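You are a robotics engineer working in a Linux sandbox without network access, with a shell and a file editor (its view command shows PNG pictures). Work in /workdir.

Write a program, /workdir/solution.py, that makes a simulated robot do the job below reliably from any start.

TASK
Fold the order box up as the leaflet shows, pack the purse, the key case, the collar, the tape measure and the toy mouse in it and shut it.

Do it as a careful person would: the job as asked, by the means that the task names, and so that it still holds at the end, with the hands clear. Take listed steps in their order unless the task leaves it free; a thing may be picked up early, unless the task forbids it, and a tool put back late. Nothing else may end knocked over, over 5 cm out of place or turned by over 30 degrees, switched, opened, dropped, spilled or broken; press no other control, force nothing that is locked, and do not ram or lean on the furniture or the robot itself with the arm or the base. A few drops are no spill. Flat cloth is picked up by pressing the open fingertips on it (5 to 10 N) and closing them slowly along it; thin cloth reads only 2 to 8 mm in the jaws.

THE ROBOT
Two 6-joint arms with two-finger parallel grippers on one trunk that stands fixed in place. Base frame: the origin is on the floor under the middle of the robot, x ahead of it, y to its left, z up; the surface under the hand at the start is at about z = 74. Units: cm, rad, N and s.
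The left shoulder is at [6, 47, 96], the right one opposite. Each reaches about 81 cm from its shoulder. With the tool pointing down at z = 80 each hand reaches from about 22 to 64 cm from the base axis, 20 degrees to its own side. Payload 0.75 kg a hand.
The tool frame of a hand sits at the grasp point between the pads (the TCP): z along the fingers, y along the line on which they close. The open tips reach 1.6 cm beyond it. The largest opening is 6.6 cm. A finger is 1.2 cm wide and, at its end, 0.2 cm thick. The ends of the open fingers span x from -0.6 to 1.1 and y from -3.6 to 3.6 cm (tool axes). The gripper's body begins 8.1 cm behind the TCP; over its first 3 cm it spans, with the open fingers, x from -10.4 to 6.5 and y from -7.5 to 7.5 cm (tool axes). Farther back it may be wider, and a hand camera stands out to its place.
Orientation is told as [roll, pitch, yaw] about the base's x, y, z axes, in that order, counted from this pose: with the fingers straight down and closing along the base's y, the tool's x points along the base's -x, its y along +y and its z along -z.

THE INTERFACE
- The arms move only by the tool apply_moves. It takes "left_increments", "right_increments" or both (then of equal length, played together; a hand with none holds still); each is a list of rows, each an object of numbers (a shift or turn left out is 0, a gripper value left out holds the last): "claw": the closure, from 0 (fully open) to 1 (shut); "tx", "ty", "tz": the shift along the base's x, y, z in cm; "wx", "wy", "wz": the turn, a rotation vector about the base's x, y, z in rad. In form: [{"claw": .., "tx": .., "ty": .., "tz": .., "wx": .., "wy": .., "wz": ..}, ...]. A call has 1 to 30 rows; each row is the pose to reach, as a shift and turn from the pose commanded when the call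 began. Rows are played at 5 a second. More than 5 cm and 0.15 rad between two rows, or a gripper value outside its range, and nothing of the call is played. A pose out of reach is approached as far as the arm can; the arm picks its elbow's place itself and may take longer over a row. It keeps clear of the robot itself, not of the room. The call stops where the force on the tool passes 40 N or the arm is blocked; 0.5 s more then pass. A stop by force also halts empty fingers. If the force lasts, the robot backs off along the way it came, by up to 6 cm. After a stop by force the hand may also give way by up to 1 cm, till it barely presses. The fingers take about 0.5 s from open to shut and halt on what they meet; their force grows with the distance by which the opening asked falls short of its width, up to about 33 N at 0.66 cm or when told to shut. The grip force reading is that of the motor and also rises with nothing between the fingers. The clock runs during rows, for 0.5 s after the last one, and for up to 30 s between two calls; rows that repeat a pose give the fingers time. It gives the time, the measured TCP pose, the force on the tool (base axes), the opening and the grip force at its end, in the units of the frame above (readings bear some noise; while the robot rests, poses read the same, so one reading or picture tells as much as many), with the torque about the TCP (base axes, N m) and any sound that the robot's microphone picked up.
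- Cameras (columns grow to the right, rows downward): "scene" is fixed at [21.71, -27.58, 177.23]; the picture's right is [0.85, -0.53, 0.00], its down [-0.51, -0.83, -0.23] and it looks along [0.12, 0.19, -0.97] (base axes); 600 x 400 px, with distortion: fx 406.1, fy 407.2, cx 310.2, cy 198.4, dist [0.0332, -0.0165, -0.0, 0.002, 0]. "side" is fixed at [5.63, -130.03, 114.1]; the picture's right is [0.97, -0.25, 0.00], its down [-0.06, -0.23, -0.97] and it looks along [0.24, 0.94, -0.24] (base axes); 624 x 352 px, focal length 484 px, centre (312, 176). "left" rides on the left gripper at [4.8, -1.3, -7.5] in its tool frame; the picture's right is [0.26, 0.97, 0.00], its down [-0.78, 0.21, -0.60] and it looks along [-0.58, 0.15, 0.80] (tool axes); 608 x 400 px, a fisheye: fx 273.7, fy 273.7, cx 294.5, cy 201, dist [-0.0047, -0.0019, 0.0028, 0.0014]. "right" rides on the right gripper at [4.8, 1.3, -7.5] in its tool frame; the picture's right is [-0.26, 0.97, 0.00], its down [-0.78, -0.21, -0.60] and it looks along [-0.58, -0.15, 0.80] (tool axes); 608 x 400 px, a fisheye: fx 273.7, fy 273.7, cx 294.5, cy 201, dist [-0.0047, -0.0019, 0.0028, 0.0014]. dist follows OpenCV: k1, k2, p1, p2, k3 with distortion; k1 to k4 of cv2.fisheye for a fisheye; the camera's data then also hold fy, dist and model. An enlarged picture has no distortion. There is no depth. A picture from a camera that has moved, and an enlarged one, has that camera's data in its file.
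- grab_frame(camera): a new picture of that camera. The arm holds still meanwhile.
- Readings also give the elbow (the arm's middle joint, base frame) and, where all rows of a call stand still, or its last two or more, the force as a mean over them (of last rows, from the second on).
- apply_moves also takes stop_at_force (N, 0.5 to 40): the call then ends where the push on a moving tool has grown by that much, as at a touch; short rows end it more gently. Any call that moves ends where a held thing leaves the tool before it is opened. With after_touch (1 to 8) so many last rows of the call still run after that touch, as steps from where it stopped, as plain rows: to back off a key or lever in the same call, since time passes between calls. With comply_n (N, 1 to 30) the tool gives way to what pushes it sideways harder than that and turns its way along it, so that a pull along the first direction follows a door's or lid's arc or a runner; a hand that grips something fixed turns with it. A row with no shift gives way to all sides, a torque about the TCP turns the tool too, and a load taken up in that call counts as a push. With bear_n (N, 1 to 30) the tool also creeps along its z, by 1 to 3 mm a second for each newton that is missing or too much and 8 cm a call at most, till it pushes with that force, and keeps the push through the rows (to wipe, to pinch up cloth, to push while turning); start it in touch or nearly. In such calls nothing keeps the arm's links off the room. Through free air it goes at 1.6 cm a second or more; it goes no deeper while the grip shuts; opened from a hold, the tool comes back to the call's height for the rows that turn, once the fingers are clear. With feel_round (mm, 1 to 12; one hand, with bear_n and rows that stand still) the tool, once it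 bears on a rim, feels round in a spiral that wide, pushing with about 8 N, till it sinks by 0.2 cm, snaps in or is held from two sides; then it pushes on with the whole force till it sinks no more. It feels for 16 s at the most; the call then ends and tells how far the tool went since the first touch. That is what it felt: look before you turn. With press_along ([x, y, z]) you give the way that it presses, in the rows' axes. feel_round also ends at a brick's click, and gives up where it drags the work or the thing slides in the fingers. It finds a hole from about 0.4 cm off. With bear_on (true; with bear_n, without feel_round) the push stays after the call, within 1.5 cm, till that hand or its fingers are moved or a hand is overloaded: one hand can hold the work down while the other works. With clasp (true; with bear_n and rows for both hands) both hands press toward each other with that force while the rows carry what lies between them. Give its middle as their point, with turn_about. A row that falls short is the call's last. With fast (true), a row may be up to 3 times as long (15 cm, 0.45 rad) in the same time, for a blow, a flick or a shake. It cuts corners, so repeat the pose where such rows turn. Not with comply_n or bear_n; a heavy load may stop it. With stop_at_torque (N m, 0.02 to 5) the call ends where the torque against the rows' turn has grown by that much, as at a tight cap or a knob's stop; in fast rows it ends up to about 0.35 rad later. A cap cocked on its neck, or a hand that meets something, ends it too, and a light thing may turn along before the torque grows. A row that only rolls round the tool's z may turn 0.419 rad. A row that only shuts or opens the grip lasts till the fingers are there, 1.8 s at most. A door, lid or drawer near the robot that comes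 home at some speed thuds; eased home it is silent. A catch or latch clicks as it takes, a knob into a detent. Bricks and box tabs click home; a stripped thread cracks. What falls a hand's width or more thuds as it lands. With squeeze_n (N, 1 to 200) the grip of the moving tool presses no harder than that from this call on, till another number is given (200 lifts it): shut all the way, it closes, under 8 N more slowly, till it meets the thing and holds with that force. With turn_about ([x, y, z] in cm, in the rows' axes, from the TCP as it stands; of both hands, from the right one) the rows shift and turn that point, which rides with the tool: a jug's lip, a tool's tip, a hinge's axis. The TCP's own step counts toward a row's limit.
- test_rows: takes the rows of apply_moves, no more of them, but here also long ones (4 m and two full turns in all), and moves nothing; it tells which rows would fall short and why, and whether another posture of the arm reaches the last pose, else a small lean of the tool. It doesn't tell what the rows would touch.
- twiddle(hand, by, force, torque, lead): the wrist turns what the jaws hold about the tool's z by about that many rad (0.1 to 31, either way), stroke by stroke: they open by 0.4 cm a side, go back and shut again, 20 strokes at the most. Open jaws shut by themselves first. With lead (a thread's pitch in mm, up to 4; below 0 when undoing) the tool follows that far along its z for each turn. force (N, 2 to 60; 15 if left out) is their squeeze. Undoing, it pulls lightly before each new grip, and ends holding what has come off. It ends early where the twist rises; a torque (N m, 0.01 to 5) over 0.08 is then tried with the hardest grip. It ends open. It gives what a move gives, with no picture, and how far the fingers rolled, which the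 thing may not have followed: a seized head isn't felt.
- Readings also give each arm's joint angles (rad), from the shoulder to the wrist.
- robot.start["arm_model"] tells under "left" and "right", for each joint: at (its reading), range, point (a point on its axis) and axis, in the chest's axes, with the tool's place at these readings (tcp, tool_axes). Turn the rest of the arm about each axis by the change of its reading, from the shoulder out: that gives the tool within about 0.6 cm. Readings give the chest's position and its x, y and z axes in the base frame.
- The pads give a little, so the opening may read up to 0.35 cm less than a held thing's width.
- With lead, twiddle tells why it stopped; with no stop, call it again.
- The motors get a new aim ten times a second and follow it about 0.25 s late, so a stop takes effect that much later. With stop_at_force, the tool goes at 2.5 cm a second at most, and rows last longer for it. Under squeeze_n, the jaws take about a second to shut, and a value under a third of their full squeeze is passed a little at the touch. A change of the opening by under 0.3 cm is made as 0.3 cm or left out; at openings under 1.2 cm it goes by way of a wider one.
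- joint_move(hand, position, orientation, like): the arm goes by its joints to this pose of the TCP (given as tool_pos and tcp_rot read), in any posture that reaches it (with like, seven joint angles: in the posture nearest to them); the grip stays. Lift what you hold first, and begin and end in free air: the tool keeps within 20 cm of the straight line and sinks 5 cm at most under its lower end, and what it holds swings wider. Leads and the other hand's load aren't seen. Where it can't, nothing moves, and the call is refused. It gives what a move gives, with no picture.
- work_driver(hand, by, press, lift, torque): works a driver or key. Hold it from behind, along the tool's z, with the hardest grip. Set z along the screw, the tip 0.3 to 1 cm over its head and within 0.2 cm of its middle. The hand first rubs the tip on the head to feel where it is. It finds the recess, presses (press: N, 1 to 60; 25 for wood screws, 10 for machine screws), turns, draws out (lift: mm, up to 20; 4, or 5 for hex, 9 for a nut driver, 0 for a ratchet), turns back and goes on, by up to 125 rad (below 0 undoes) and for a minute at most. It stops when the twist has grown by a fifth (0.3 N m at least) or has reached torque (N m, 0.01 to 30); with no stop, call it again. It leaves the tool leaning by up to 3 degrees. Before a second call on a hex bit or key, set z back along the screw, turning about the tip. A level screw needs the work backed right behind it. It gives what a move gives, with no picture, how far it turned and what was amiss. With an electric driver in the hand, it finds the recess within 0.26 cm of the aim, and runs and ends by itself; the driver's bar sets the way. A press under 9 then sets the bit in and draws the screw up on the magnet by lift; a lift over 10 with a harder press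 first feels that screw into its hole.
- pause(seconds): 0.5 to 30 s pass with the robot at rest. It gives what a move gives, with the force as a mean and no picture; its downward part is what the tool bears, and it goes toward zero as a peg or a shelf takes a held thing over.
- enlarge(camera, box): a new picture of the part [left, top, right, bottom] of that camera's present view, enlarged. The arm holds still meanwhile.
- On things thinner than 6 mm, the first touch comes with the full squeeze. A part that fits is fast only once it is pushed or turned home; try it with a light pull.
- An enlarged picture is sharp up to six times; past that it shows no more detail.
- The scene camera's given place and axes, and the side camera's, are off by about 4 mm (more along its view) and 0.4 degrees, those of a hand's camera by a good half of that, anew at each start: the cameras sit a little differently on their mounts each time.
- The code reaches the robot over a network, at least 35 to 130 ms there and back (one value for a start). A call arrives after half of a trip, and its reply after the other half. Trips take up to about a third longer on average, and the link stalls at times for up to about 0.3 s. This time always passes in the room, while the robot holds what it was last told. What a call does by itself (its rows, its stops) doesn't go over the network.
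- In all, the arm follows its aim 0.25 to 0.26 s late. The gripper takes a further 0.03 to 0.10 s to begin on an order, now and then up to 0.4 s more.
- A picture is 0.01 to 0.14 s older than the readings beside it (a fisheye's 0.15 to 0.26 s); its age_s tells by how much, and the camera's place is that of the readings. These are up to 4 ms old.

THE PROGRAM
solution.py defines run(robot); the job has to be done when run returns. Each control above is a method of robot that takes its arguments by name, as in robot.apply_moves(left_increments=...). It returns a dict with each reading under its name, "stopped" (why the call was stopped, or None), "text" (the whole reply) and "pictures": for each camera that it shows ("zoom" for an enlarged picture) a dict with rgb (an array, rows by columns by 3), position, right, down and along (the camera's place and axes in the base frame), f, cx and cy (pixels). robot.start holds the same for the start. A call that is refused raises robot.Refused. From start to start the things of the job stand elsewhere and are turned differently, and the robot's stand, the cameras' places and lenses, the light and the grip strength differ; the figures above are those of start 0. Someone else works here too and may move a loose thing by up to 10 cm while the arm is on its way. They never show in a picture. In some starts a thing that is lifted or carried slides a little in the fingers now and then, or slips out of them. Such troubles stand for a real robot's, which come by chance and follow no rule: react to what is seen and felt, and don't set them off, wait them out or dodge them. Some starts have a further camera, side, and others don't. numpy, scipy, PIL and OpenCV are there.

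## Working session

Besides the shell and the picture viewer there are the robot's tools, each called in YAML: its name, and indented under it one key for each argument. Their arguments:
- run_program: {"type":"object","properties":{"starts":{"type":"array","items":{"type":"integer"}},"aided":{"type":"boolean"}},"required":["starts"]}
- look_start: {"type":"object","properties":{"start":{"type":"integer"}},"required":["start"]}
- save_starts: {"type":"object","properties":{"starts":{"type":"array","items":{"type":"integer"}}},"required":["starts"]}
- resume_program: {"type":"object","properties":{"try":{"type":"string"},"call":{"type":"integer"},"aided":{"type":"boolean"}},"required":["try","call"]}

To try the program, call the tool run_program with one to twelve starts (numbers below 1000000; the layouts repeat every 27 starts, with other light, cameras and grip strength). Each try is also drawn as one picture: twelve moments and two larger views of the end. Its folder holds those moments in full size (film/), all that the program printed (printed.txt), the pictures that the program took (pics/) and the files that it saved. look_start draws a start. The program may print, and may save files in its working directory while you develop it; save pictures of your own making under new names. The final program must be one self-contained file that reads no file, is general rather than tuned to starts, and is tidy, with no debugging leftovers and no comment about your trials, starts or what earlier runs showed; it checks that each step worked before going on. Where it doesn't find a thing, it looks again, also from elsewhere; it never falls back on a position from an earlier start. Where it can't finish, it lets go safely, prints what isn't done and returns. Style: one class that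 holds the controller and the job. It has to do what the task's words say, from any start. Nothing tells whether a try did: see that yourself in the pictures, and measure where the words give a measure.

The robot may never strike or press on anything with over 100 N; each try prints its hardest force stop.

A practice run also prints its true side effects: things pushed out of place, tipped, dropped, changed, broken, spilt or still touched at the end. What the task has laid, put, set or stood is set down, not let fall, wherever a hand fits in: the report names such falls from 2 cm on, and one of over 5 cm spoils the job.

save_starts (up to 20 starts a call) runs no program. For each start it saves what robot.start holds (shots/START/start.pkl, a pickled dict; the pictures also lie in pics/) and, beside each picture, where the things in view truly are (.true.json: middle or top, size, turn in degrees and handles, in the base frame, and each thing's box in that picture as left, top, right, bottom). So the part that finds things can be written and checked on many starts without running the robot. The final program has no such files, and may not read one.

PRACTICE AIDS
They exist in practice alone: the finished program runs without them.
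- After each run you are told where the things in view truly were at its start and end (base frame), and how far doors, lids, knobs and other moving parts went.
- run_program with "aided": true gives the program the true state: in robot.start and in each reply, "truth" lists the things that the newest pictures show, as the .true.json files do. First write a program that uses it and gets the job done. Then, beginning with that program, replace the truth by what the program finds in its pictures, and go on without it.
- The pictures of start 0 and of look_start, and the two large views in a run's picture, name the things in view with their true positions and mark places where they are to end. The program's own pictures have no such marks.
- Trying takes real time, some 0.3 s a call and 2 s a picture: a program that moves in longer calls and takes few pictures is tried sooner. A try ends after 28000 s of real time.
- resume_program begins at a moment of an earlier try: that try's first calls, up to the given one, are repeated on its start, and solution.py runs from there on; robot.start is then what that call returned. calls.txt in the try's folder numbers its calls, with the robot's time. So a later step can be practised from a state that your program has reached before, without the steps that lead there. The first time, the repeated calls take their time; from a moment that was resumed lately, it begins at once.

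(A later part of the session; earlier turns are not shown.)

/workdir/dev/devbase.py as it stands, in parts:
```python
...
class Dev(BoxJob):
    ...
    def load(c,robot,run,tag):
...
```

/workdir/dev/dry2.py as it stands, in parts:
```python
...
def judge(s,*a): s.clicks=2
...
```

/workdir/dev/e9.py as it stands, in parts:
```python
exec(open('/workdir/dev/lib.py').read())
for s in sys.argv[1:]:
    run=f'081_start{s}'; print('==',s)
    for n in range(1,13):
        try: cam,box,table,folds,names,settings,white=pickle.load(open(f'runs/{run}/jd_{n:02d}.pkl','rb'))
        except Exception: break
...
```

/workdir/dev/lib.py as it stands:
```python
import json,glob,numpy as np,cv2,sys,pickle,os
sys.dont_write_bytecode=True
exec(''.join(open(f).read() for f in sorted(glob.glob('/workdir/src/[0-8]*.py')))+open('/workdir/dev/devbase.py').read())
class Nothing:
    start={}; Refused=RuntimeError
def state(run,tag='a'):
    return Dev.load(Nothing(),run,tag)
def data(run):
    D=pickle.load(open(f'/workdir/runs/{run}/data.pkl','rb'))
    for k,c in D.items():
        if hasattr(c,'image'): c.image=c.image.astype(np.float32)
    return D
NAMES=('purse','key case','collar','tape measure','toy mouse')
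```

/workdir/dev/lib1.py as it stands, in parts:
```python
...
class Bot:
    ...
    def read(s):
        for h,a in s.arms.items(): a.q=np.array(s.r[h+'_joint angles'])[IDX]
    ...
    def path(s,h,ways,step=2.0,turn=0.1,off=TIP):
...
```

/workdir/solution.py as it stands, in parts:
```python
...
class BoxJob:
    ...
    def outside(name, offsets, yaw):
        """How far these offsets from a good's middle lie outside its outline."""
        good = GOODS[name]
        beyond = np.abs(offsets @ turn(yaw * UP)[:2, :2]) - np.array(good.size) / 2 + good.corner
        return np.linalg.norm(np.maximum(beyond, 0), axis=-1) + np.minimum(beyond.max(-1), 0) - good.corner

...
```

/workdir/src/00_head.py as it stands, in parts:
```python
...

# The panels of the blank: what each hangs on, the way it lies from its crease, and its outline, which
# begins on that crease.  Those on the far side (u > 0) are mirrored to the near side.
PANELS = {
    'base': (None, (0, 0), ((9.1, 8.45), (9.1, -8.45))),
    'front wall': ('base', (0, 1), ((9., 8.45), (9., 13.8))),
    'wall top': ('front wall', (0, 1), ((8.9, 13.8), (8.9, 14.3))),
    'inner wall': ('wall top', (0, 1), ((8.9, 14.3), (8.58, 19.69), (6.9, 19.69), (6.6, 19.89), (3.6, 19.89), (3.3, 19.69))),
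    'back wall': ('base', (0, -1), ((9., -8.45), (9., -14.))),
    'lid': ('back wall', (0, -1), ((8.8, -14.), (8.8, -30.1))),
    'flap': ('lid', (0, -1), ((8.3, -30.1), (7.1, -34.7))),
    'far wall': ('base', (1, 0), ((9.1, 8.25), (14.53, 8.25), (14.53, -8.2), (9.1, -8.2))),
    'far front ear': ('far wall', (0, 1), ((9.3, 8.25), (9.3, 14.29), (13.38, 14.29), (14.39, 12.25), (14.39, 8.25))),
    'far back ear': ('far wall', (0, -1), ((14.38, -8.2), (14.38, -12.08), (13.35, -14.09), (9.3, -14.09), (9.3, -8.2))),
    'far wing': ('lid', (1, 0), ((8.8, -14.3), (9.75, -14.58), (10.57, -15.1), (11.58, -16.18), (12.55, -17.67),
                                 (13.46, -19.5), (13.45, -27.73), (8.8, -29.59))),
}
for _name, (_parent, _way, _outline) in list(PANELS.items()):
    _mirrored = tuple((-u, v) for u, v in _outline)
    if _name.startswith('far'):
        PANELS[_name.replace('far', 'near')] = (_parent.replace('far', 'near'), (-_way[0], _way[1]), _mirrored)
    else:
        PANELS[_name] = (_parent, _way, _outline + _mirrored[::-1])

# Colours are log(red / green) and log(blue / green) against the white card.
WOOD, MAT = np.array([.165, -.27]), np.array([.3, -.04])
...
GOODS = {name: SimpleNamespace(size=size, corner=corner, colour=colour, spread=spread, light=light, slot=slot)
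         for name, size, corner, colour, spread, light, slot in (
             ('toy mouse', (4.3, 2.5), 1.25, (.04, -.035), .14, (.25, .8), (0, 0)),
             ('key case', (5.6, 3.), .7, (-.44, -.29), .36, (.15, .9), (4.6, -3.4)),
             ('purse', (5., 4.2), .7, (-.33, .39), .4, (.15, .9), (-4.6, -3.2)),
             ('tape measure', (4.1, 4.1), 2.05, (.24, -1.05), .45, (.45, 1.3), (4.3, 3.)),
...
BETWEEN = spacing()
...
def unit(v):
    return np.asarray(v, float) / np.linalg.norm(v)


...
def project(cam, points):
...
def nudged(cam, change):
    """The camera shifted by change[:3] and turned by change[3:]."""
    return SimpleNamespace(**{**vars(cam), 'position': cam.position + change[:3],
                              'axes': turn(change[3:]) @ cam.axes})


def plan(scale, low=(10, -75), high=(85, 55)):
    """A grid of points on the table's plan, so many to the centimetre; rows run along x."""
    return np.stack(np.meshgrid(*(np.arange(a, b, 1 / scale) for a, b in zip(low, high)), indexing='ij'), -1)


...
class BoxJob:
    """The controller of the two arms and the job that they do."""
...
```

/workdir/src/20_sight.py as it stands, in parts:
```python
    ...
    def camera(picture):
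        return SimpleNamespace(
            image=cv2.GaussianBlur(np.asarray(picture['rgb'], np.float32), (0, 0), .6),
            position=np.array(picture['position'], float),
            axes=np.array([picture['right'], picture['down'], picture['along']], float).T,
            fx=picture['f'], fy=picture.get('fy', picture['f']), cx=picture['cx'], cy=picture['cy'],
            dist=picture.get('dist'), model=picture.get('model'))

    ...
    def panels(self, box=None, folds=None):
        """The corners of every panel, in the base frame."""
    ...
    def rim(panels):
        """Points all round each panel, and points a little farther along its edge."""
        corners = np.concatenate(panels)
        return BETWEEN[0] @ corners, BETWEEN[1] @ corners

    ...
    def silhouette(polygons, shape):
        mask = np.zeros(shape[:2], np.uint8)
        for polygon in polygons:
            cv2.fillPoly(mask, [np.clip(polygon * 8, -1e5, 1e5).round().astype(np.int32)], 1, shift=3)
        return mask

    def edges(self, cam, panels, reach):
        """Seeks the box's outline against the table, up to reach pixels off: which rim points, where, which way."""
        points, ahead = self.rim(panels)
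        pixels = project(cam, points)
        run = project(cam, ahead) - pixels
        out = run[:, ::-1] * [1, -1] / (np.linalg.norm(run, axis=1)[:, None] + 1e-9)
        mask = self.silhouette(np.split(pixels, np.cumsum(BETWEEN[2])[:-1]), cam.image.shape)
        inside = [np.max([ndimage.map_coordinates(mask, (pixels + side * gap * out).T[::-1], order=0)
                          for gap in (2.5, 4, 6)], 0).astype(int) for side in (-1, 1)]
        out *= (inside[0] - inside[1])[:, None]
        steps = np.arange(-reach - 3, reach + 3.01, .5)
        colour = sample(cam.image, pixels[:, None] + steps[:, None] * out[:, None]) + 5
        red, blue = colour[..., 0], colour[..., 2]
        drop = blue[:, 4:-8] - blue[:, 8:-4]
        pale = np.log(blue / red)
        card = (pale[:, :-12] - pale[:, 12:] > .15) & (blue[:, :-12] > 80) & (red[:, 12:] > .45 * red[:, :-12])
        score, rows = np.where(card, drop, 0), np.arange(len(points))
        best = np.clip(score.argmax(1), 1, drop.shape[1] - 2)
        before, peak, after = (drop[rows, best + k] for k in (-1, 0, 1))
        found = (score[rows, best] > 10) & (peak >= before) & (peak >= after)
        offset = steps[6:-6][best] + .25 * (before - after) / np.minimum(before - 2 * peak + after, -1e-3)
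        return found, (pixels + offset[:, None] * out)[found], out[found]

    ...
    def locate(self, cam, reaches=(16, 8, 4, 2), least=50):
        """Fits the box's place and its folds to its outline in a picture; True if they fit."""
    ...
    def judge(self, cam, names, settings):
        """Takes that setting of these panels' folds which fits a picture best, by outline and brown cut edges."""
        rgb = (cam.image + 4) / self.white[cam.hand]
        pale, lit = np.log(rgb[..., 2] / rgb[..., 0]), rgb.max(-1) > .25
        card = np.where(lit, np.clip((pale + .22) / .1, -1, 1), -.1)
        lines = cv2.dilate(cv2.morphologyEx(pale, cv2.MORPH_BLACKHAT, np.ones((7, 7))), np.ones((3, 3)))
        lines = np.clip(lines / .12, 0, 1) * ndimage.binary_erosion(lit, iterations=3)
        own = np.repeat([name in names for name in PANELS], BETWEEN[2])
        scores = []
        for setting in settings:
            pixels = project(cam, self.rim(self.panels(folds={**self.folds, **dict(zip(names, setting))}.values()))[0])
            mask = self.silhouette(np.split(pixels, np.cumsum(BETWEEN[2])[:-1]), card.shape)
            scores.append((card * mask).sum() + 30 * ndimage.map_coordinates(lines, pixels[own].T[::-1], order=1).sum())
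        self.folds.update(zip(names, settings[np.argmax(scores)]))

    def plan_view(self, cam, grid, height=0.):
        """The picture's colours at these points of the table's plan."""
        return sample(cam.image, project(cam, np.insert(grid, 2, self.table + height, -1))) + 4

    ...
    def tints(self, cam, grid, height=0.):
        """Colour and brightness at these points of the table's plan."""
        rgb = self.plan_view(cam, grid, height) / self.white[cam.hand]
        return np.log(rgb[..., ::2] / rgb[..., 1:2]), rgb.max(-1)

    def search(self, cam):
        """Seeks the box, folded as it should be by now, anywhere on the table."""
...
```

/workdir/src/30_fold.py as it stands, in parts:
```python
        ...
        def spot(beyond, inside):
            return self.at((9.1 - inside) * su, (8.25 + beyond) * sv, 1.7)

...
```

View /workdir/dev/v.png

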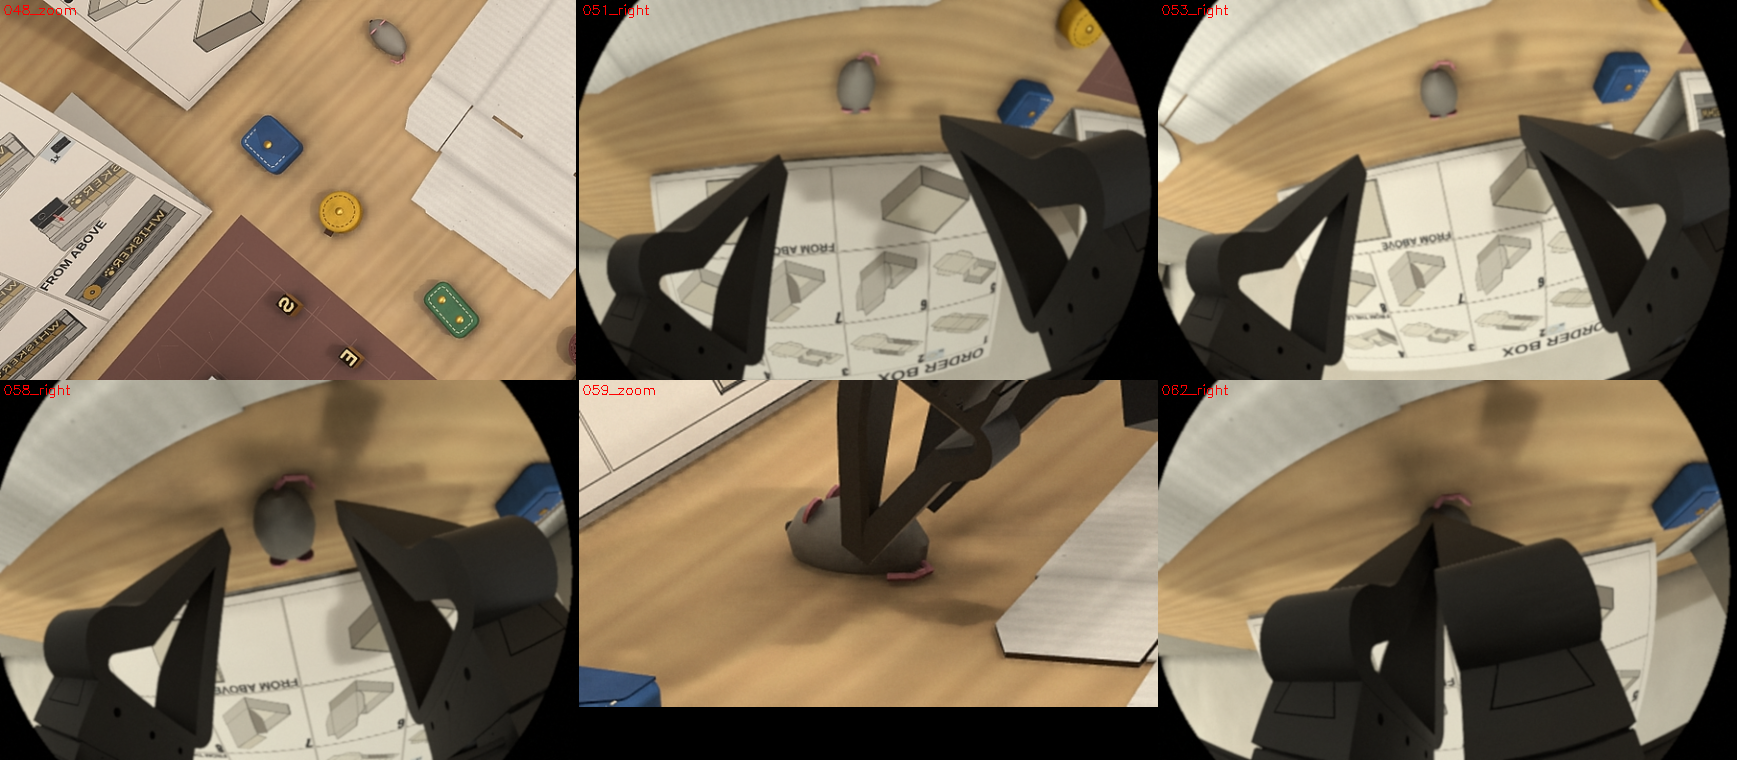

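```bash
cd /workdir; python3 - <<'E'
import glob,re,collections
D=collections.defaultdict(list)
for f in sorted(glob.glob('runs/081_*/log.txt')):
    s=re.search(r'start(\d+)',f)[1]
    for l in open(f):
        m=re.match(r'JUDGE (\d+) (.*) est (\[.*?\]) true (\[.*\])',l)
        if m:
            e=eval(m[3]); t=eval(m[4]); 
            D[m[2]+str(len(e))].append(f"{e[0]}/{'-' if t[0] is None else round(t[0])}")
for k,v in D.items(): print(k,' '.join(v))
E
```

```text
inner wall1 7/11 12/12 12/11 2/- 10/12 12/11 3/11 11/10 7/11 11/10 14/11 8/12
near wall1 11/14 91/88 15/14 90/90 14/14 90/90 13/14 93/91 13/14 91/90 9/14 89/89 14/14 90/89 15/14 12/14 91/90 11/14 92/90 13/14
near wing1 14/13 96/93 16/15 96/94 15/14 95/93 18/15 95/94 16/14 97/94 11/14 96/94 6/8 9/10 93/91 1/1 1/1 0/0 0/0 0/0 1/1 13/14 94/92 13/14 94/93 0/0 0/0 2/0 0/0 1/0
far wall1 10/13 88/89 10/13 90/90 11/13 90/91 13/13 90/90 15/13 90/91 7/13 88/88 9/12 90/90 10/13 89/89 13/13 89/90
far wing1 7/6 95/96 3/4 17/14 97/96 11/11 96/99 13/11 99/98 2/1 3/0 15/12 97/98 10/11 95/96 8/8 98/97 0/0 4/5 14/15 97/97 1/0 3/0 2/0 2/0 13/10 98/98
flap1 12/11 65/68 10/12 66/67 13/12 66/69 17/12 73/66 13/12 65/68 8/11 65/68 0/1 11/11 66/68 1/3 11/14 64/66 14/11 73/61
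far back ear1 2/88 88/87 88/88 86/89 88/88 84/88 88/88 88/88 88/88
near back ear1 88/88 88/87 88/88 90/90 90/88 86/87 90/88 88/88 90/88
near front ear1 90/88 88/89 88/88 88/88 88/88 88/88 90/88 88/89 88/88
far front ear1 2/87 0/88 88/87 2/86 0/87 86/88 2/87 88/87 2/87
front wall3 90/90 90/90 90/90 90/90 90/90 90/90 90/90 90/90 90/90 50/90
back wall1 19/- 33/- 17/20 34/35 37/- 36/- 18/19 35/34 18/- 35/- 17/- 34/- 37/- 35/- 18/- 34/35 19/17 37/34
back wall3 78/- 90/- 90/- 90/- 90/- 90/- 90/- 90/- 90/- 84/- 90/- 84/- 90/- 90/- 90/- 90/- 90/- 90/- 90/- 90/- 90/- 90/- 84/- 90/-
```

```bash
cd /workdir; grep -H 'JUDGE.*\(far front ear est \[[02]\]\|far back ear est \[2\]\|front wall est \[50\|inner wall est \[3\)' runs/081_*/log.txt | cut -c1-110; cat > dev/e10.py <<'E'
exec(open('/workdir/dev/lib.py').read())
ims=[]
for a in sys.argv[1:]:
    s,n=a.split(':'); run=f'081_start{s}'; n=int(n)
    cam,box,table,folds,names,settings,white=pickle.load(open(f'runs/{run}/jd_{n:02d}.pkl','rb'))
    j=state(run,f'j{n}'); cam.image=cam.image.astype(np.float32); true=dict(j.folds)
    j.folds=dict(folds); BoxJob.judge(j,cam,names,settings); est=dict(j.folds)
    im=cam.image[...,::-1].astype(np.uint8).copy()
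    for f,col in ((true,(0,200,0)),(est,(0,0,255))):
        px=project(cam,j.rim(j.panels(folds=f.values()))[0]); own=np.repeat([k in names for k in PANELS],BETWEEN[2])
        for p,o in zip(px,own):
            if o or f is true: cv2.circle(im,tuple(int(x) for x in p.round()),1,col if o else (255,100,0),-1)
    cv2.putText(im,f'{a} {[est[k] for k in names]}',(5,15),0,.5,(0,0,255)); ims.append(im)
while len(ims)%3: ims.append(ims[0]*0)
cv2.imwrite('dev/v.png',np.vstack([np.hstack(ims[i:i+3]) for i in range(0,len(ims),3)]))
E
```

```text
runs/081_start0/log.txt:JUDGE 9 far back ear est [2] true [88.1]
runs/081_start0/log.txt:JUDGE 12 far front ear est [2] true [87.4]
runs/081_start11/log.txt:JUDGE 13 far front ear est [0] true [88.3]
runs/081_start16/log.txt:JUDGE 13 far front ear est [2] true [86.3]
runs/081_start2/log.txt:JUDGE 14 far front ear est [0] true [87.4]
runs/081_start21/log.txt:JUDGE 1 inner wall est [3] true [11.1]
runs/081_start24/log.txt:JUDGE 13 far front ear est [2] true [86.6]
runs/081_start4/log.txt:JUDGE 16 far front ear est [2] true [86.6]
runs/081_start4/log.txt:JUDGE 17 front wall est [50, 52, 61] true [89.5, 88.3, 91.0]
```

```bash
cd /workdir; python3 dev/e10.py 0:9 0:12 11:13 16:13 21:1 4:17
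```

```text
(no output)
```

View /workdir/dev/v.png

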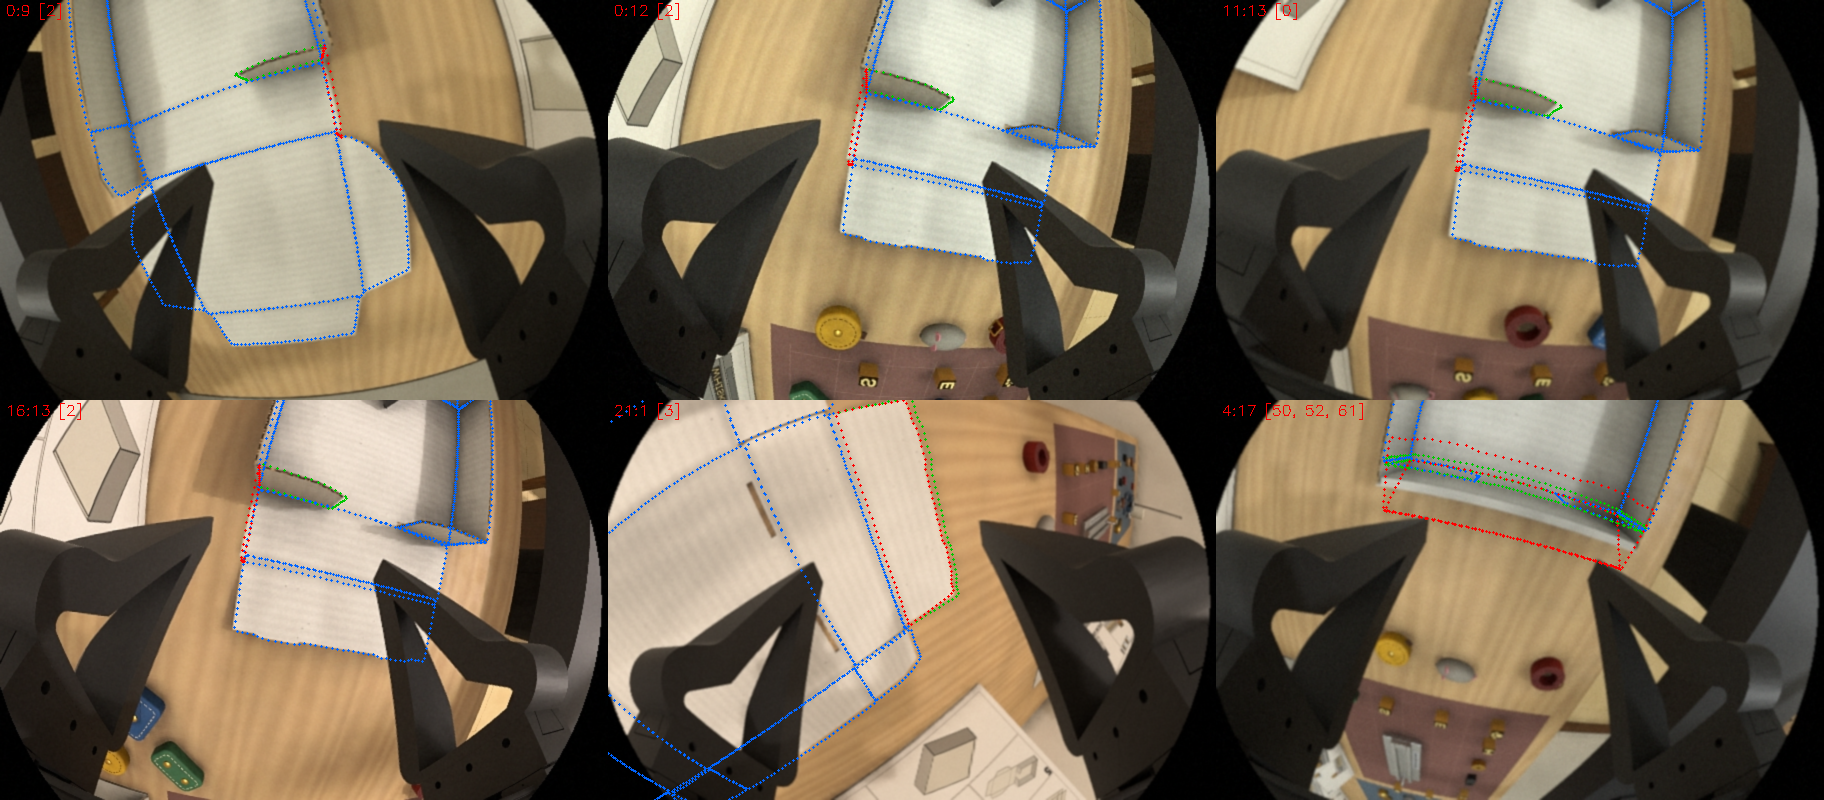

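```bash
cd /workdir; grep -A14 '== lock_front' runs/081_start4/log.txt | cut -c1-150; for s in 24 8 16 25 3 4 2 15 11 0 19 21; do python3 - $s <<'E'
import sys,re,numpy as np
s=sys.argv[1]; L=[l for l in open(f'/workdir/runs/081_start{s}/log.txt')]; e=[]; st=''
for l in L:
    if l.startswith('=='): st=l[3:].strip()
    m=re.search(r'^look (\d+).*err \[(.*?)\] (\S+) q(\d+)/(\d+)',l)
    if m and st not in('prepare','close'): e.append((st,int(m[1]),*map(float,m[2].split()),float(m[3]),int(m[4]),int(m[5])))
a=np.array([x[2:5] for x in e]).reshape(-1,3); md=np.median(a,0) if len(a) else 0
print(s,[(x[0],x[1],(np.array(x[2:5])-md).round(1).tolist(),x[5],x[6]) for x in e if np.abs((np.array(x[2:5])-md)*[1,1,.25]).max()>.3])
E
done
```

```text
== lock_front
NOTE 397 ['stopped in row 12 (left hand): the held thing left the tool; the commanded pose is now the measured one']
NOTE 408 ['heard: click, click']
look 411 t914 [40.43 -9.55  0.79] err [-0.86 -1.44] 0.8 q297/322 IW91/92 WT88/88 FW90/90 FW89/90 FFE90/87
JUDGE 17 front wall est [50, 52, 61] true [89.5, 88.3, 91.0]
SAVED j17 call 411 t 914.1
  clicks 2
SAVED lock_front call 411 t 914.1
== ready_lid
look 421 t942 [39.3  3.2  1.1] err [-0.9  -0.89] 0.1 q302/367
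look 428 t957 [39.05  4.67  0.53] err [-0.94 -0.81] 0.5 q394/449
  tip angle 160 r 3.5 push 0.0
look 439 t988 [38.93  4.88  1.35] err [-0.86 -0.81] 0.3 q301/350 NWg93/95
JUDGE 18 near wing est [94] true [93.3]
SAVED j18 call 439 t 988.1
24 [('raise_back', 411, [-0.3, 0.4, -0.1], 320, 367), ('pack', 422, [-0.2, 0.6, -0.3], 432, 490), ('pack', 493, [-0.2, 0.4, -0.2], 432, 491)]
8 []
16 [('lock_front', 330, [-0.1, -1.1, 0.0], 313, 329), ('ready_lid', 340, [-0.1, -0.5, 0.2], 363, 416), ('ready_lid', 347, [-0.0, -0.4, 0.4], 362, 419), ('ready_lid', 358, [-0.1, -0.4, 0.1], 342, 371), ('ready_lid', 367, [-0.1, -0.4, 0.0], 360, 383), ('ready_lid', 376, [-0.1, -0.4, 0.0], 363, 384), ('raise_back', 392, [-0.1, -0.4, -0.2], 344, 372), ('raise_back', 400, [-0.0, -0.4, -0.5], 320, 348), ('pack', 403, [-0.0, -0.4, 0.5], 422, 456), ('pack', 469, [-0.1, -0.5, 0.3], 421, 460)]
25 []
3 [('raise_back', 517, [-0.1, 0.4, 0.0], 369, 408), ('raise_back', 525, [-0.1, 0.4, -0.1], 373, 419), ('pack', 528, [-0.1, 0.4, -0.0], 422, 475)]
4 [('lock_front', 411, [-0.1, -1.4, 0.6], 297, 322), ('ready_lid', 421, [-0.1, -0.9, -0.1], 302, 367), ('ready_lid', 428, [-0.2, -0.8, 0.3], 394, 449), ('ready_lid', 439, [-0.1, -0.8, 0.1], 301, 350), ('ready_lid', 448, [-0.1, -0.7, 0.0], 332, 429), ('ready_lid', 457, [-0.1, -0.8, 0.0], 359, 419), ('raise_back', 473, [-0.1, -0.8, -0.3], 415, 438), ('raise_back', 481, [-0.1, -0.8, -0.3], 334, 383), ('pack', 484, [-0.1, -0.8, -0.1], 358, 419)]
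2 [('raise_back', 478, [-0.1, 0.3, -0.0], 343, 375), ('raise_back', 486, [-0.1, 0.4, -0.0], 409, 432), ('pack', 489, [-0.1, 0.4, 0.8], 434, 476)]
15 [('raise_back', 369, [0.1, 0.3, 0.1], 243, 267)]
11 []
0 [('ready_lid', 408, [-0.1, 0.3, 0.2], 269, 291)]
19 []
21 []
```

```bash
cd /workdir; cat >> dev/lib.py <<'E'
def zoomcam(j,f):
    m=json.load(open(f[:-4]+'.json')); m['rgb']=cv2.imread(f)[...,::-1]
    c=j.camera(m); c.hand=None; c.given=(c.position,c.axes); return nudged(c,j.scene_error)
def zoom_after(run,j,cam):
    fs=sorted(glob.glob(f'/workdir/runs/{run}/pics/*.png'),key=lambda f:int(os.path.basename(f).split('_')[0]))
    for i,f in enumerate(fs):
        if f.endswith(cam.hand+'.png'):
            im=cv2.GaussianBlur(cv2.imread(f)[...,::-1].astype(np.float32),(0,0),.6)
            if np.abs(im-cam.image).mean()<.6: break
    k=i+1
    while k+1<len(fs) and not fs[k+1].endswith(('left.png','right.png')) and not fs[k].endswith('zoom.png'): k+=1
    return fs[k]
def overlay(j,cam,scale=2):
    im=cv2.resize(cam.image[...,::-1].astype(np.uint8),None,fx=scale,fy=scale,interpolation=cv2.INTER_CUBIC)
    for p in project(cam,j.rim(j.panels())[0]): cv2.circle(im,tuple(int(x) for x in ((p+.5)*scale-.5).round()),1,(255,100,0),-1)
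    found,px,out=j.edges(cam,j.panels(),4)
    for p in px: cv2.circle(im,tuple(int(x) for x in ((p+.5)*scale-.5).round()),1,(0,0,255),-1)
    return im
E
cat > dev/e11.py <<'E'
exec(open('/workdir/dev/lib.py').read())
ims=[]
for a in sys.argv[1:]:
    s,n=a.split(':'); run=f'081_start{s}'; n=int(n)
    cam=pickle.load(open(f'runs/{run}/jd_{n:02d}.pkl','rb'))[0]; j=state(run,f'j{n}')
    f=zoom_after(run,j,cam); print(f); ims.append(overlay(j,zoomcam(j,f),1.5))
cv2.imwrite('dev/v.png',np.vstack([np.hstack(ims[i:i+2]) for i in range(0,len(ims),2)]))
E
python3 dev/e11.py 4:17 4:18 16:14 16:15
```

```text
/workdir/runs/081_start4/pics/463_zoom.png
/workdir/runs/081_start4/pics/492_zoom.png
/workdir/runs/081_start16/pics/377_zoom.png
/workdir/runs/081_start16/pics/407_zoom.png
```

View /workdir/dev/v.png

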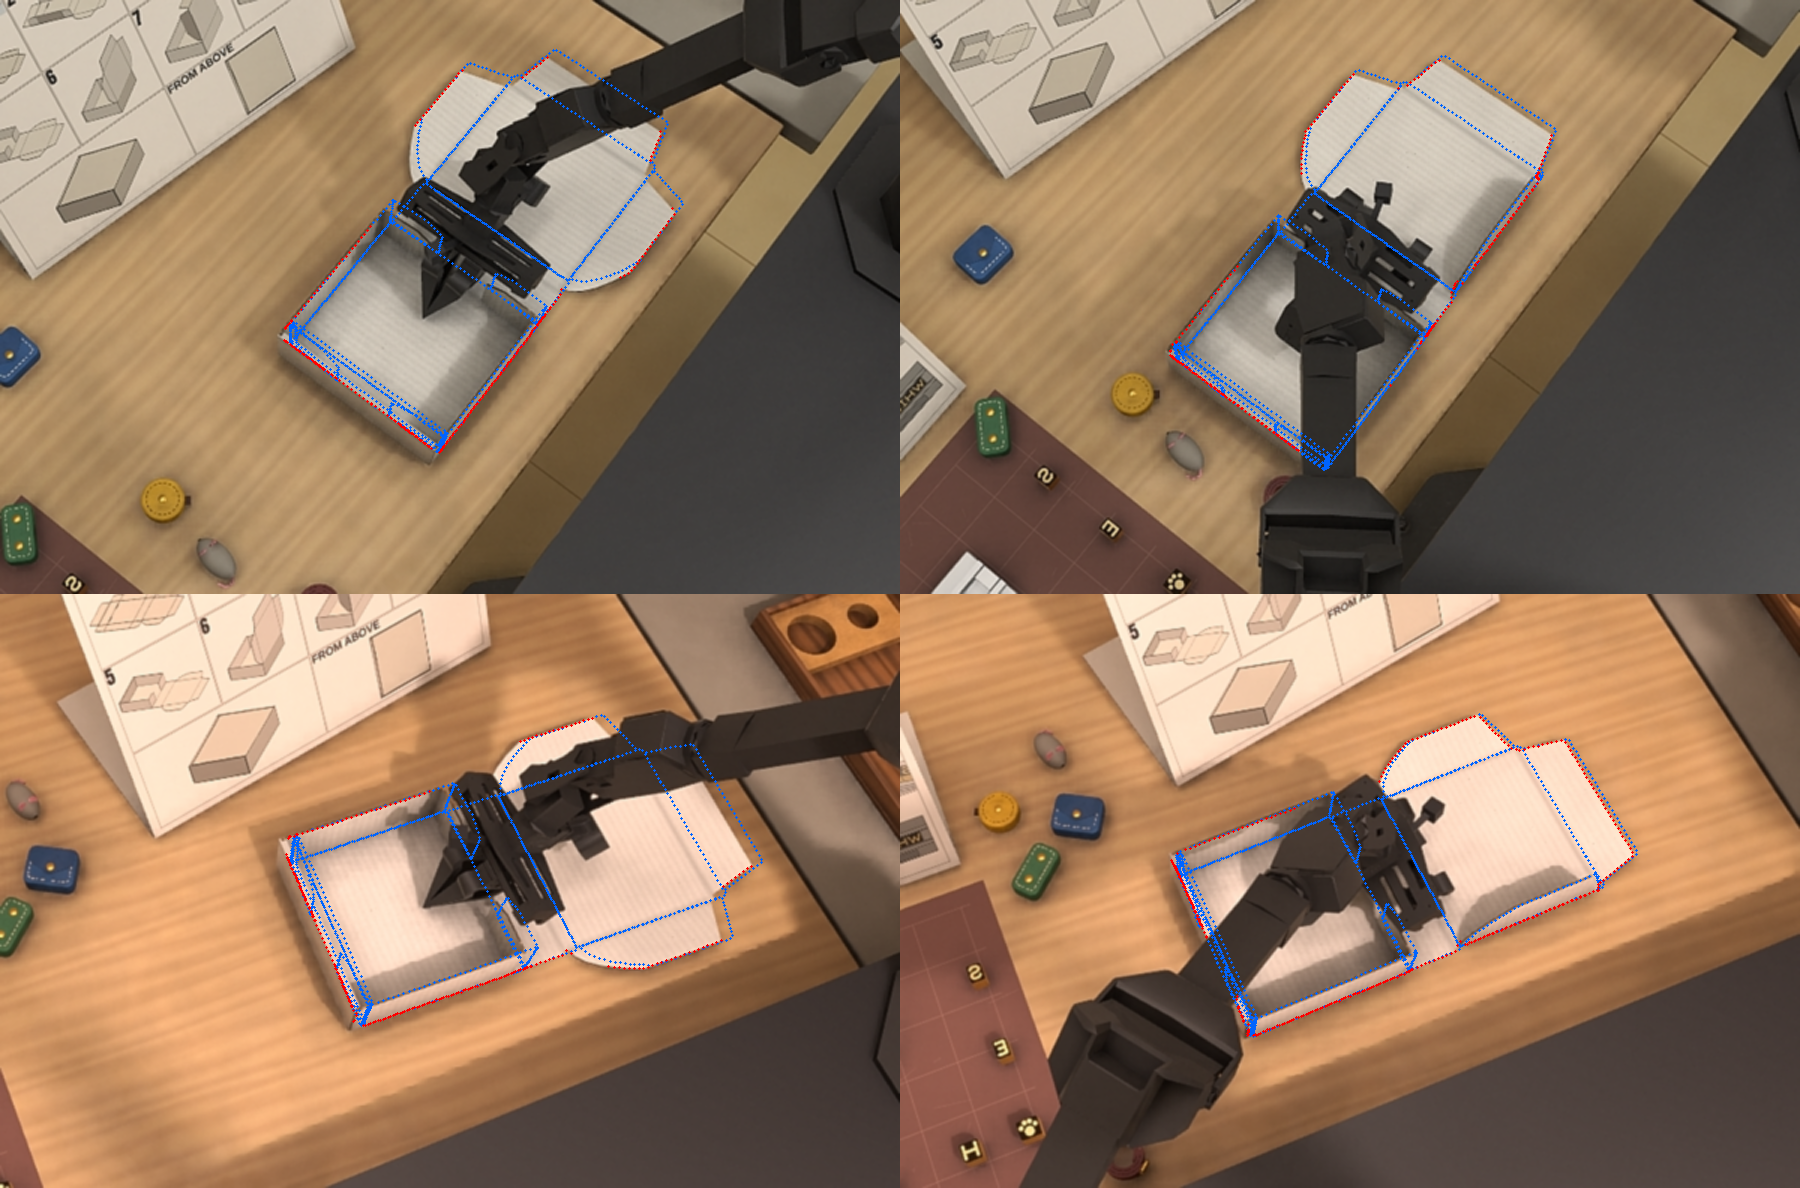

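```bash
cd /workdir; python3 - <<'E'
s=open('src/00_head.py').read()
s=s.replace("""# The panels of the blank: what each hangs on, the way it lies from its crease, and its outline, which
# begins on that crease.  Those on the far side (u > 0) are mirrored to the near side.""","""# The panels of the blank: what each hangs on, the way it lies from its crease, and its outline, which begins
# on that crease and runs anticlockwise.  Those on the far side (u > 0) are mirrored to the near side.""")
i=s.index("PANELS = {"); k=s.index("# Colours are log")
s=s[:i]+"""PANELS = {
    'base': (None, (0, 0), ((9.1, -8.45), (9.1, 8.45))),
    'front wall': ('base', (0, 1), ((9., 8.45), (9., 13.8))),
    'wall top': ('front wall', (0, 1), ((8.9, 13.8), (8.9, 14.3))),
    'inner wall': ('wall top', (0, 1), ((8.9, 14.3), (8.58, 19.69), (6.9, 19.69), (6.6, 19.89), (3.6, 19.89), (3.3, 19.69))),
    'back wall': ('base', (0, -1), ((-9., -8.45), (-9., -14.))),
    'lid': ('back wall', (0, -1), ((-8.8, -14.), (-8.8, -30.1))),
    'flap': ('lid', (0, -1), ((-8.3, -30.1), (-7.1, -34.7))),
    'far wall': ('base', (1, 0), ((9.1, -8.2), (14.53, -8.2), (14.53, 8.25), (9.1, 8.25))),
    'far front ear': ('far wall', (0, 1), ((14.39, 8.25), (14.39, 12.25), (13.38, 14.29), (9.3, 14.29), (9.3, 8.25))),
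    'far back ear': ('far wall', (0, -1), ((9.3, -8.2), (9.3, -14.09), (13.35, -14.09), (14.38, -12.08), (14.38, -8.2))),
    'far wing': ('lid', (1, 0), ((8.8, -29.59), (13.45, -27.73), (13.46, -19.5), (12.55, -17.67), (11.58, -16.18),
                                 (10.57, -15.1), (9.75, -14.58), (8.8, -14.3))),
}
for _name, (_parent, _way, _outline) in list(PANELS.items()):
    _mirrored = tuple((-u, v) for u, v in _outline[::-1])
    if _name.startswith('far'):
        PANELS[_name.replace('far', 'near')] = (_parent.replace('far', 'near'), (-_way[0], _way[1]), _mirrored)
    else:
        PANELS[_name] = (_parent, _way, _outline + _mirrored)

"""+s[k:]
open('src/00_head.py','w').write(s)
s=open('src/20_sight.py').read()
s=s.replace("""        mask = self.silhouette(np.split(pixels, np.cumsum(BETWEEN[2])[:-1]), cam.image.shape)
        inside = [np.max([ndimage.map_coordinates(mask, (pixels + side * gap * out).T[::-1], order=0)
                          for gap in (2.5, 4, 6)], 0).astype(int) for side in (-1, 1)]
        out *= (inside[0] - inside[1])[:, None]
""","""        polygons = np.split(pixels, np.cumsum(BETWEEN[2])[:-1])
        mask = self.silhouette(polygons, cam.image.shape)
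        inside = [np.max([ndimage.map_coordinates(mask, (pixels + side * gap * out).T[::-1], order=0)
                          for gap in (2.5, 4, 6)], 0).astype(int) for side in (-1, 1)]
        out *= (inside[0] - inside[1])[:, None]
        # The outside of a standing panel takes on the table's colour, so that its top would pass for its foot.
        normals = [unit(np.cross(corners[1] - corners[0], corners[-1] - corners[0])) for corners in panels]
        dull = self.silhouette([polygon for polygon, corners, normal in zip(polygons, panels, normals)
                                if normal @ (cam.position - corners[0]) < 0 and normal[2] > -.7], cam.image.shape)
        out *= 1 - ndimage.map_coordinates(dull, (pixels - 2 * out).T[::-1], order=0)[:, None]
""")
s=s.replace("""        own = np.repeat([name in names for name in PANELS], BETWEEN[2])
        scores = []
""","""        own = np.repeat([name in names for name in PANELS], BETWEEN[2])
        others = [project(cam, corners) for name, corners in zip(PANELS, np.split(self.rim(self.panels())[0], np.cumsum(BETWEEN[2])[:-1])) if name not in names]
        lines *= ndimage.binary_erosion(self.silhouette(others, card.shape), iterations=7)
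        scores = []
""")
open('src/20_sight.py','w').write(s)
E
cat > dev/e12.py <<'E'
exec(open('/workdir/dev/lib.py').read())
import collections
D=collections.defaultdict(list); E=collections.defaultdict(list)
for run in sorted(os.path.basename(r) for r in glob.glob(f'runs/{sys.argv[1]}_*')):
    g=None
    for f in sorted(glob.glob(f'runs/{run}/jd_*.pkl')):
        n=int(f[-6:-4]); cam,box,table,folds,names,settings,white=pickle.load(open(f,'rb'))
        if not cam.hand or 'lid' in names: continue
        j=state(run,f'j{n}'); cam.image=cam.image.astype(np.float32); t=j.robot.truth['order box']
        if g is None or names[0]=='far wall': g=j.box[:2]-t['centre'][:2]
        key=names[0]+str(len(settings)); j.folds=dict(folds)
        if len(settings)!=31:
            cf=f'/tmp/zf_{run}_{n}'
            if not os.path.exists(cf): open(cf,'w').write(zoom_after(run,j,cam))
            z=zoomcam(j,open(cf).read()); j.box=np.r_[t['centre'][:2]+g+[.4,-.6],j.box[2]]
            ok=j.locate(z,least=50); e=j.box[:2]-g-t['centre'][:2]
            E[key].append(f"{e[0]:.1f},{e[1]:.1f}" if ok else f"FAIL{j.quality[1]}/{j.quality[0]}s{j.quality[2].max():.2f}")
        BoxJob.judge(j,cam,names,settings); tr=cam.truth.get(names[0])
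        D[key].append(f"{j.folds[names[0]]}/{'-' if tr is None else round(tr)}")
for k,v in D.items(): print(k,' '.join(v))
for k,v in E.items(): print(k,' '.join(v))
E
time python3 dev/e12.py 081
```

```text
inner wall31 7/11 12/12 12/11 9/12 12/11 3/11 11/10 7/11 10/10 14/11 8/12
near wall31 11/14 15/14 14/14 13/14 13/14 9/14 14/14 15/14 12/14 11/14 13/14
near wing31 13/13 15/15 15/14 16/15 16/14 10/14 6/8 0/1 1/1 0/0 0/0 0/0 1/1 11/14 13/14 0/0 0/0 2/0 0/0 1/0
far wall31 10/13 10/13 11/13 13/13 15/13 7/13 9/12 10/13 13/13
far wing31 7/6 3/4 17/14 11/11 13/11 2/1 3/0 15/12 10/11 8/8 0/0 4/5 14/15 1/0 3/0 2/0 1/0 13/10
flap31 12/11 10/12 13/12 17/12 13/12 8/11 0/1 10/11 1/3 11/14 14/11
near wall120 91/88 90/90 91/90 93/91 92/90 90/89 90/89 92/90 93/90
far wall120 88/89 91/90 90/91 92/90 91/91 89/88 91/90 90/89 89/90
far back ear90 86/88 88/87 88/88 86/89 88/88 84/88 88/88 88/88 88/88
near back ear90 88/88 88/87 88/88 90/90 90/88 86/87 90/88 88/88 90/88
near front ear90 90/88 88/89 88/88 88/88 88/88 88/88 90/88 88/89 88/88
far front ear90 88/87 86/88 88/87 84/86 86/87 86/88 86/87 88/87 86/87
front wall4 90/90 90/90 90/90 90/90 90/90 90/90 90/90 90/90 90/90 90/90
near wing120 97/93 97/94 95/93 97/94 98/94 98/94 10/10 94/91 94/92 95/93
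far wing120 111/96 108/96 100/99 99/98 99/98 116/96 110/97 105/97 100/98
flap120 66/68 66/67 67/69 66/66 66/68 65/68 66/68 64/66 64/61
back wall60 19/- 17/20 37/- 17/19 18/- 18/- 37/- 19/- 17/17
back wall70 33/- 33/35 36/- 33/34 35/- 34/- 34/- 34/35 34/34
near wall120 -0.0,-0.0 -0.0,0.0 -0.0,0.0 -0.0,0.1 -0.1,-0.0 -0.1,-0.0 -0.0,0.1 -0.1,-0.1 -0.0,-0.0
far wall120 -0.0,-0.0 0.1,-0.0 -0.0,-0.0 0.1,-0.0 0.1,-0.0 0.0,-0.0 0.1,-0.0 0.1,-0.0 0.0,0.0
far back ear90 0.0,0.1 0.0,-0.0 0.1,0.0 0.1,-0.0 0.1,-0.0 -0.1,0.0 0.0,-0.0 0.1,-0.0 -0.0,-0.0
near back ear90 0.0,0.0 0.1,0.0 0.0,0.0 0.1,-0.0 -0.0,0.0 0.1,0.0 0.0,0.0 0.1,-0.0 0.0,0.0
near front ear90 -0.1,0.1 0.1,-0.0 -0.0,-0.0 0.0,-0.1 -0.1,-0.1 0.2,-0.0 0.1,0.0 0.1,-0.0 0.0,0.0
far front ear90 -0.1,0.0 0.1,-0.1 -0.0,0.0 0.1,-0.1 -0.1,-0.0 0.2,-0.0 0.1,0.0 0.1,-0.0 0.1,0.0
front wall4 -0.1,0.0 -0.0,-0.0 0.1,-0.0 0.1,0.0 -0.1,0.1 -0.0,0.0 -0.0,0.3 -0.0,-0.1 -0.0,-0.1 0.0,-0.1
near wing120 -0.0,0.0 -0.0,0.0 0.0,-0.0 -0.0,-0.0 -0.1,0.0 -0.0,-0.0 -0.1,0.1 -0.2,0.1 0.0,-0.0 -0.0,-0.1
far wing120 -0.1,0.1 -0.1,-0.0 0.1,0.0 -0.0,-0.0 0.0,-0.0 -0.1,0.0 -0.2,0.1 0.0,0.0 -0.1,-0.1
flap120 -0.1,0.4 -0.2,0.2 0.1,0.3 -0.1,0.0 0.0,0.2 -0.1,0.3 -0.3,0.2 -0.0,0.2 -0.1,-0.2
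back wall60 -0.1,0.3 -0.2,0.2 0.1,0.3 -0.1,0.1 -0.0,0.3 -0.1,0.4 -0.3,0.4 -0.1,0.3 -0.1,0.2
back wall70 -0.1,0.3 -0.1,0.3 0.1,0.2 -0.0,0.1 -0.0,0.4 -0.1,0.2 -0.1,0.4 0.0,0.3 -0.1,0.1
real	1m11.351s
user	1m9.804s
sys	0m1.398s
```

```bash
cd /workdir; cat > dev/e13.py <<'E'
exec(open('/workdir/dev/lib.py').read())
j=state('081_start19','prepare'); print(j.white)
rows=[]
for f,h in (('086_start19/pics/051_right','right'),('086_start19/pics/053_right','right'),('081_start19/pics/125_right','right'),('086_start19/pics/048_zoom',None),('081_start19/pics/138_left','left')):
    c=zoomcam(j,f'runs/{f}.png'); c.hand=h
    if h: c=nudged(c,-j.scene_error)
    j.spot(c,'toy mouse',(61,-4),8); p=j.goods['toy mouse']; print(f,p,j.score,c.position)
    grid=plan(24,p[:2]-6,p[:2]+6)[:280,:280]; tint,light=j.tints(c,grid,1.); good=GOODS['toy mouse']
    a=np.clip(3.5 * (1 - np.linalg.norm(tint - good.colour, axis=-1) / good.spread), 0, 1); b=(good.light[0] < light) * (light < good.light[1])
    pink=np.clip((tint[...,0]-.14)/.1,0,1)*np.clip((tint[...,1]+.1)/.08,0,1)
    im=j.plan_view(c,grid,1.)[...,::-1].clip(0,255).astype(np.uint8).copy(); m=np.abs(j.outside('toy mouse',grid-p[:2],p[2]))<.04; im[m]=(0,0,255)
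    rows.append(np.vstack([im,(np.dstack([a,a*b,pink])*255).astype(np.uint8)]))
cv2.imwrite('dev/v.png',np.hstack(rows))
E
python3 dev/e13.py
```

```text
{'left': array([239.31, 232.46, 215.84], dtype=float32), 'right': array([227.23, 223.53, 202.49], dtype=float32), None: array([223.64, 213.08, 199.04], dtype=float32)}
086_start19/pics/051_right [59.5  -7.38  0.  ] 0.8910287 [48.   -8.52 88.08]
086_start19/pics/053_right [60.25 -7.38  3.04] 0.8151873 [46.1  -5.5  87.02]
081_start19/pics/125_right [62.  -7.5  0. ] 0.84580904 [56.51 -9.06 92.12]
086_start19/pics/048_zoom [60.5  -5.88  0.  ] 0.8247267 [ 25.58   3.69 178.45]
081_start19/pics/138_left [61.75  1.62  2.83] 0.74427766 [49.1   9.47 85.64]
```

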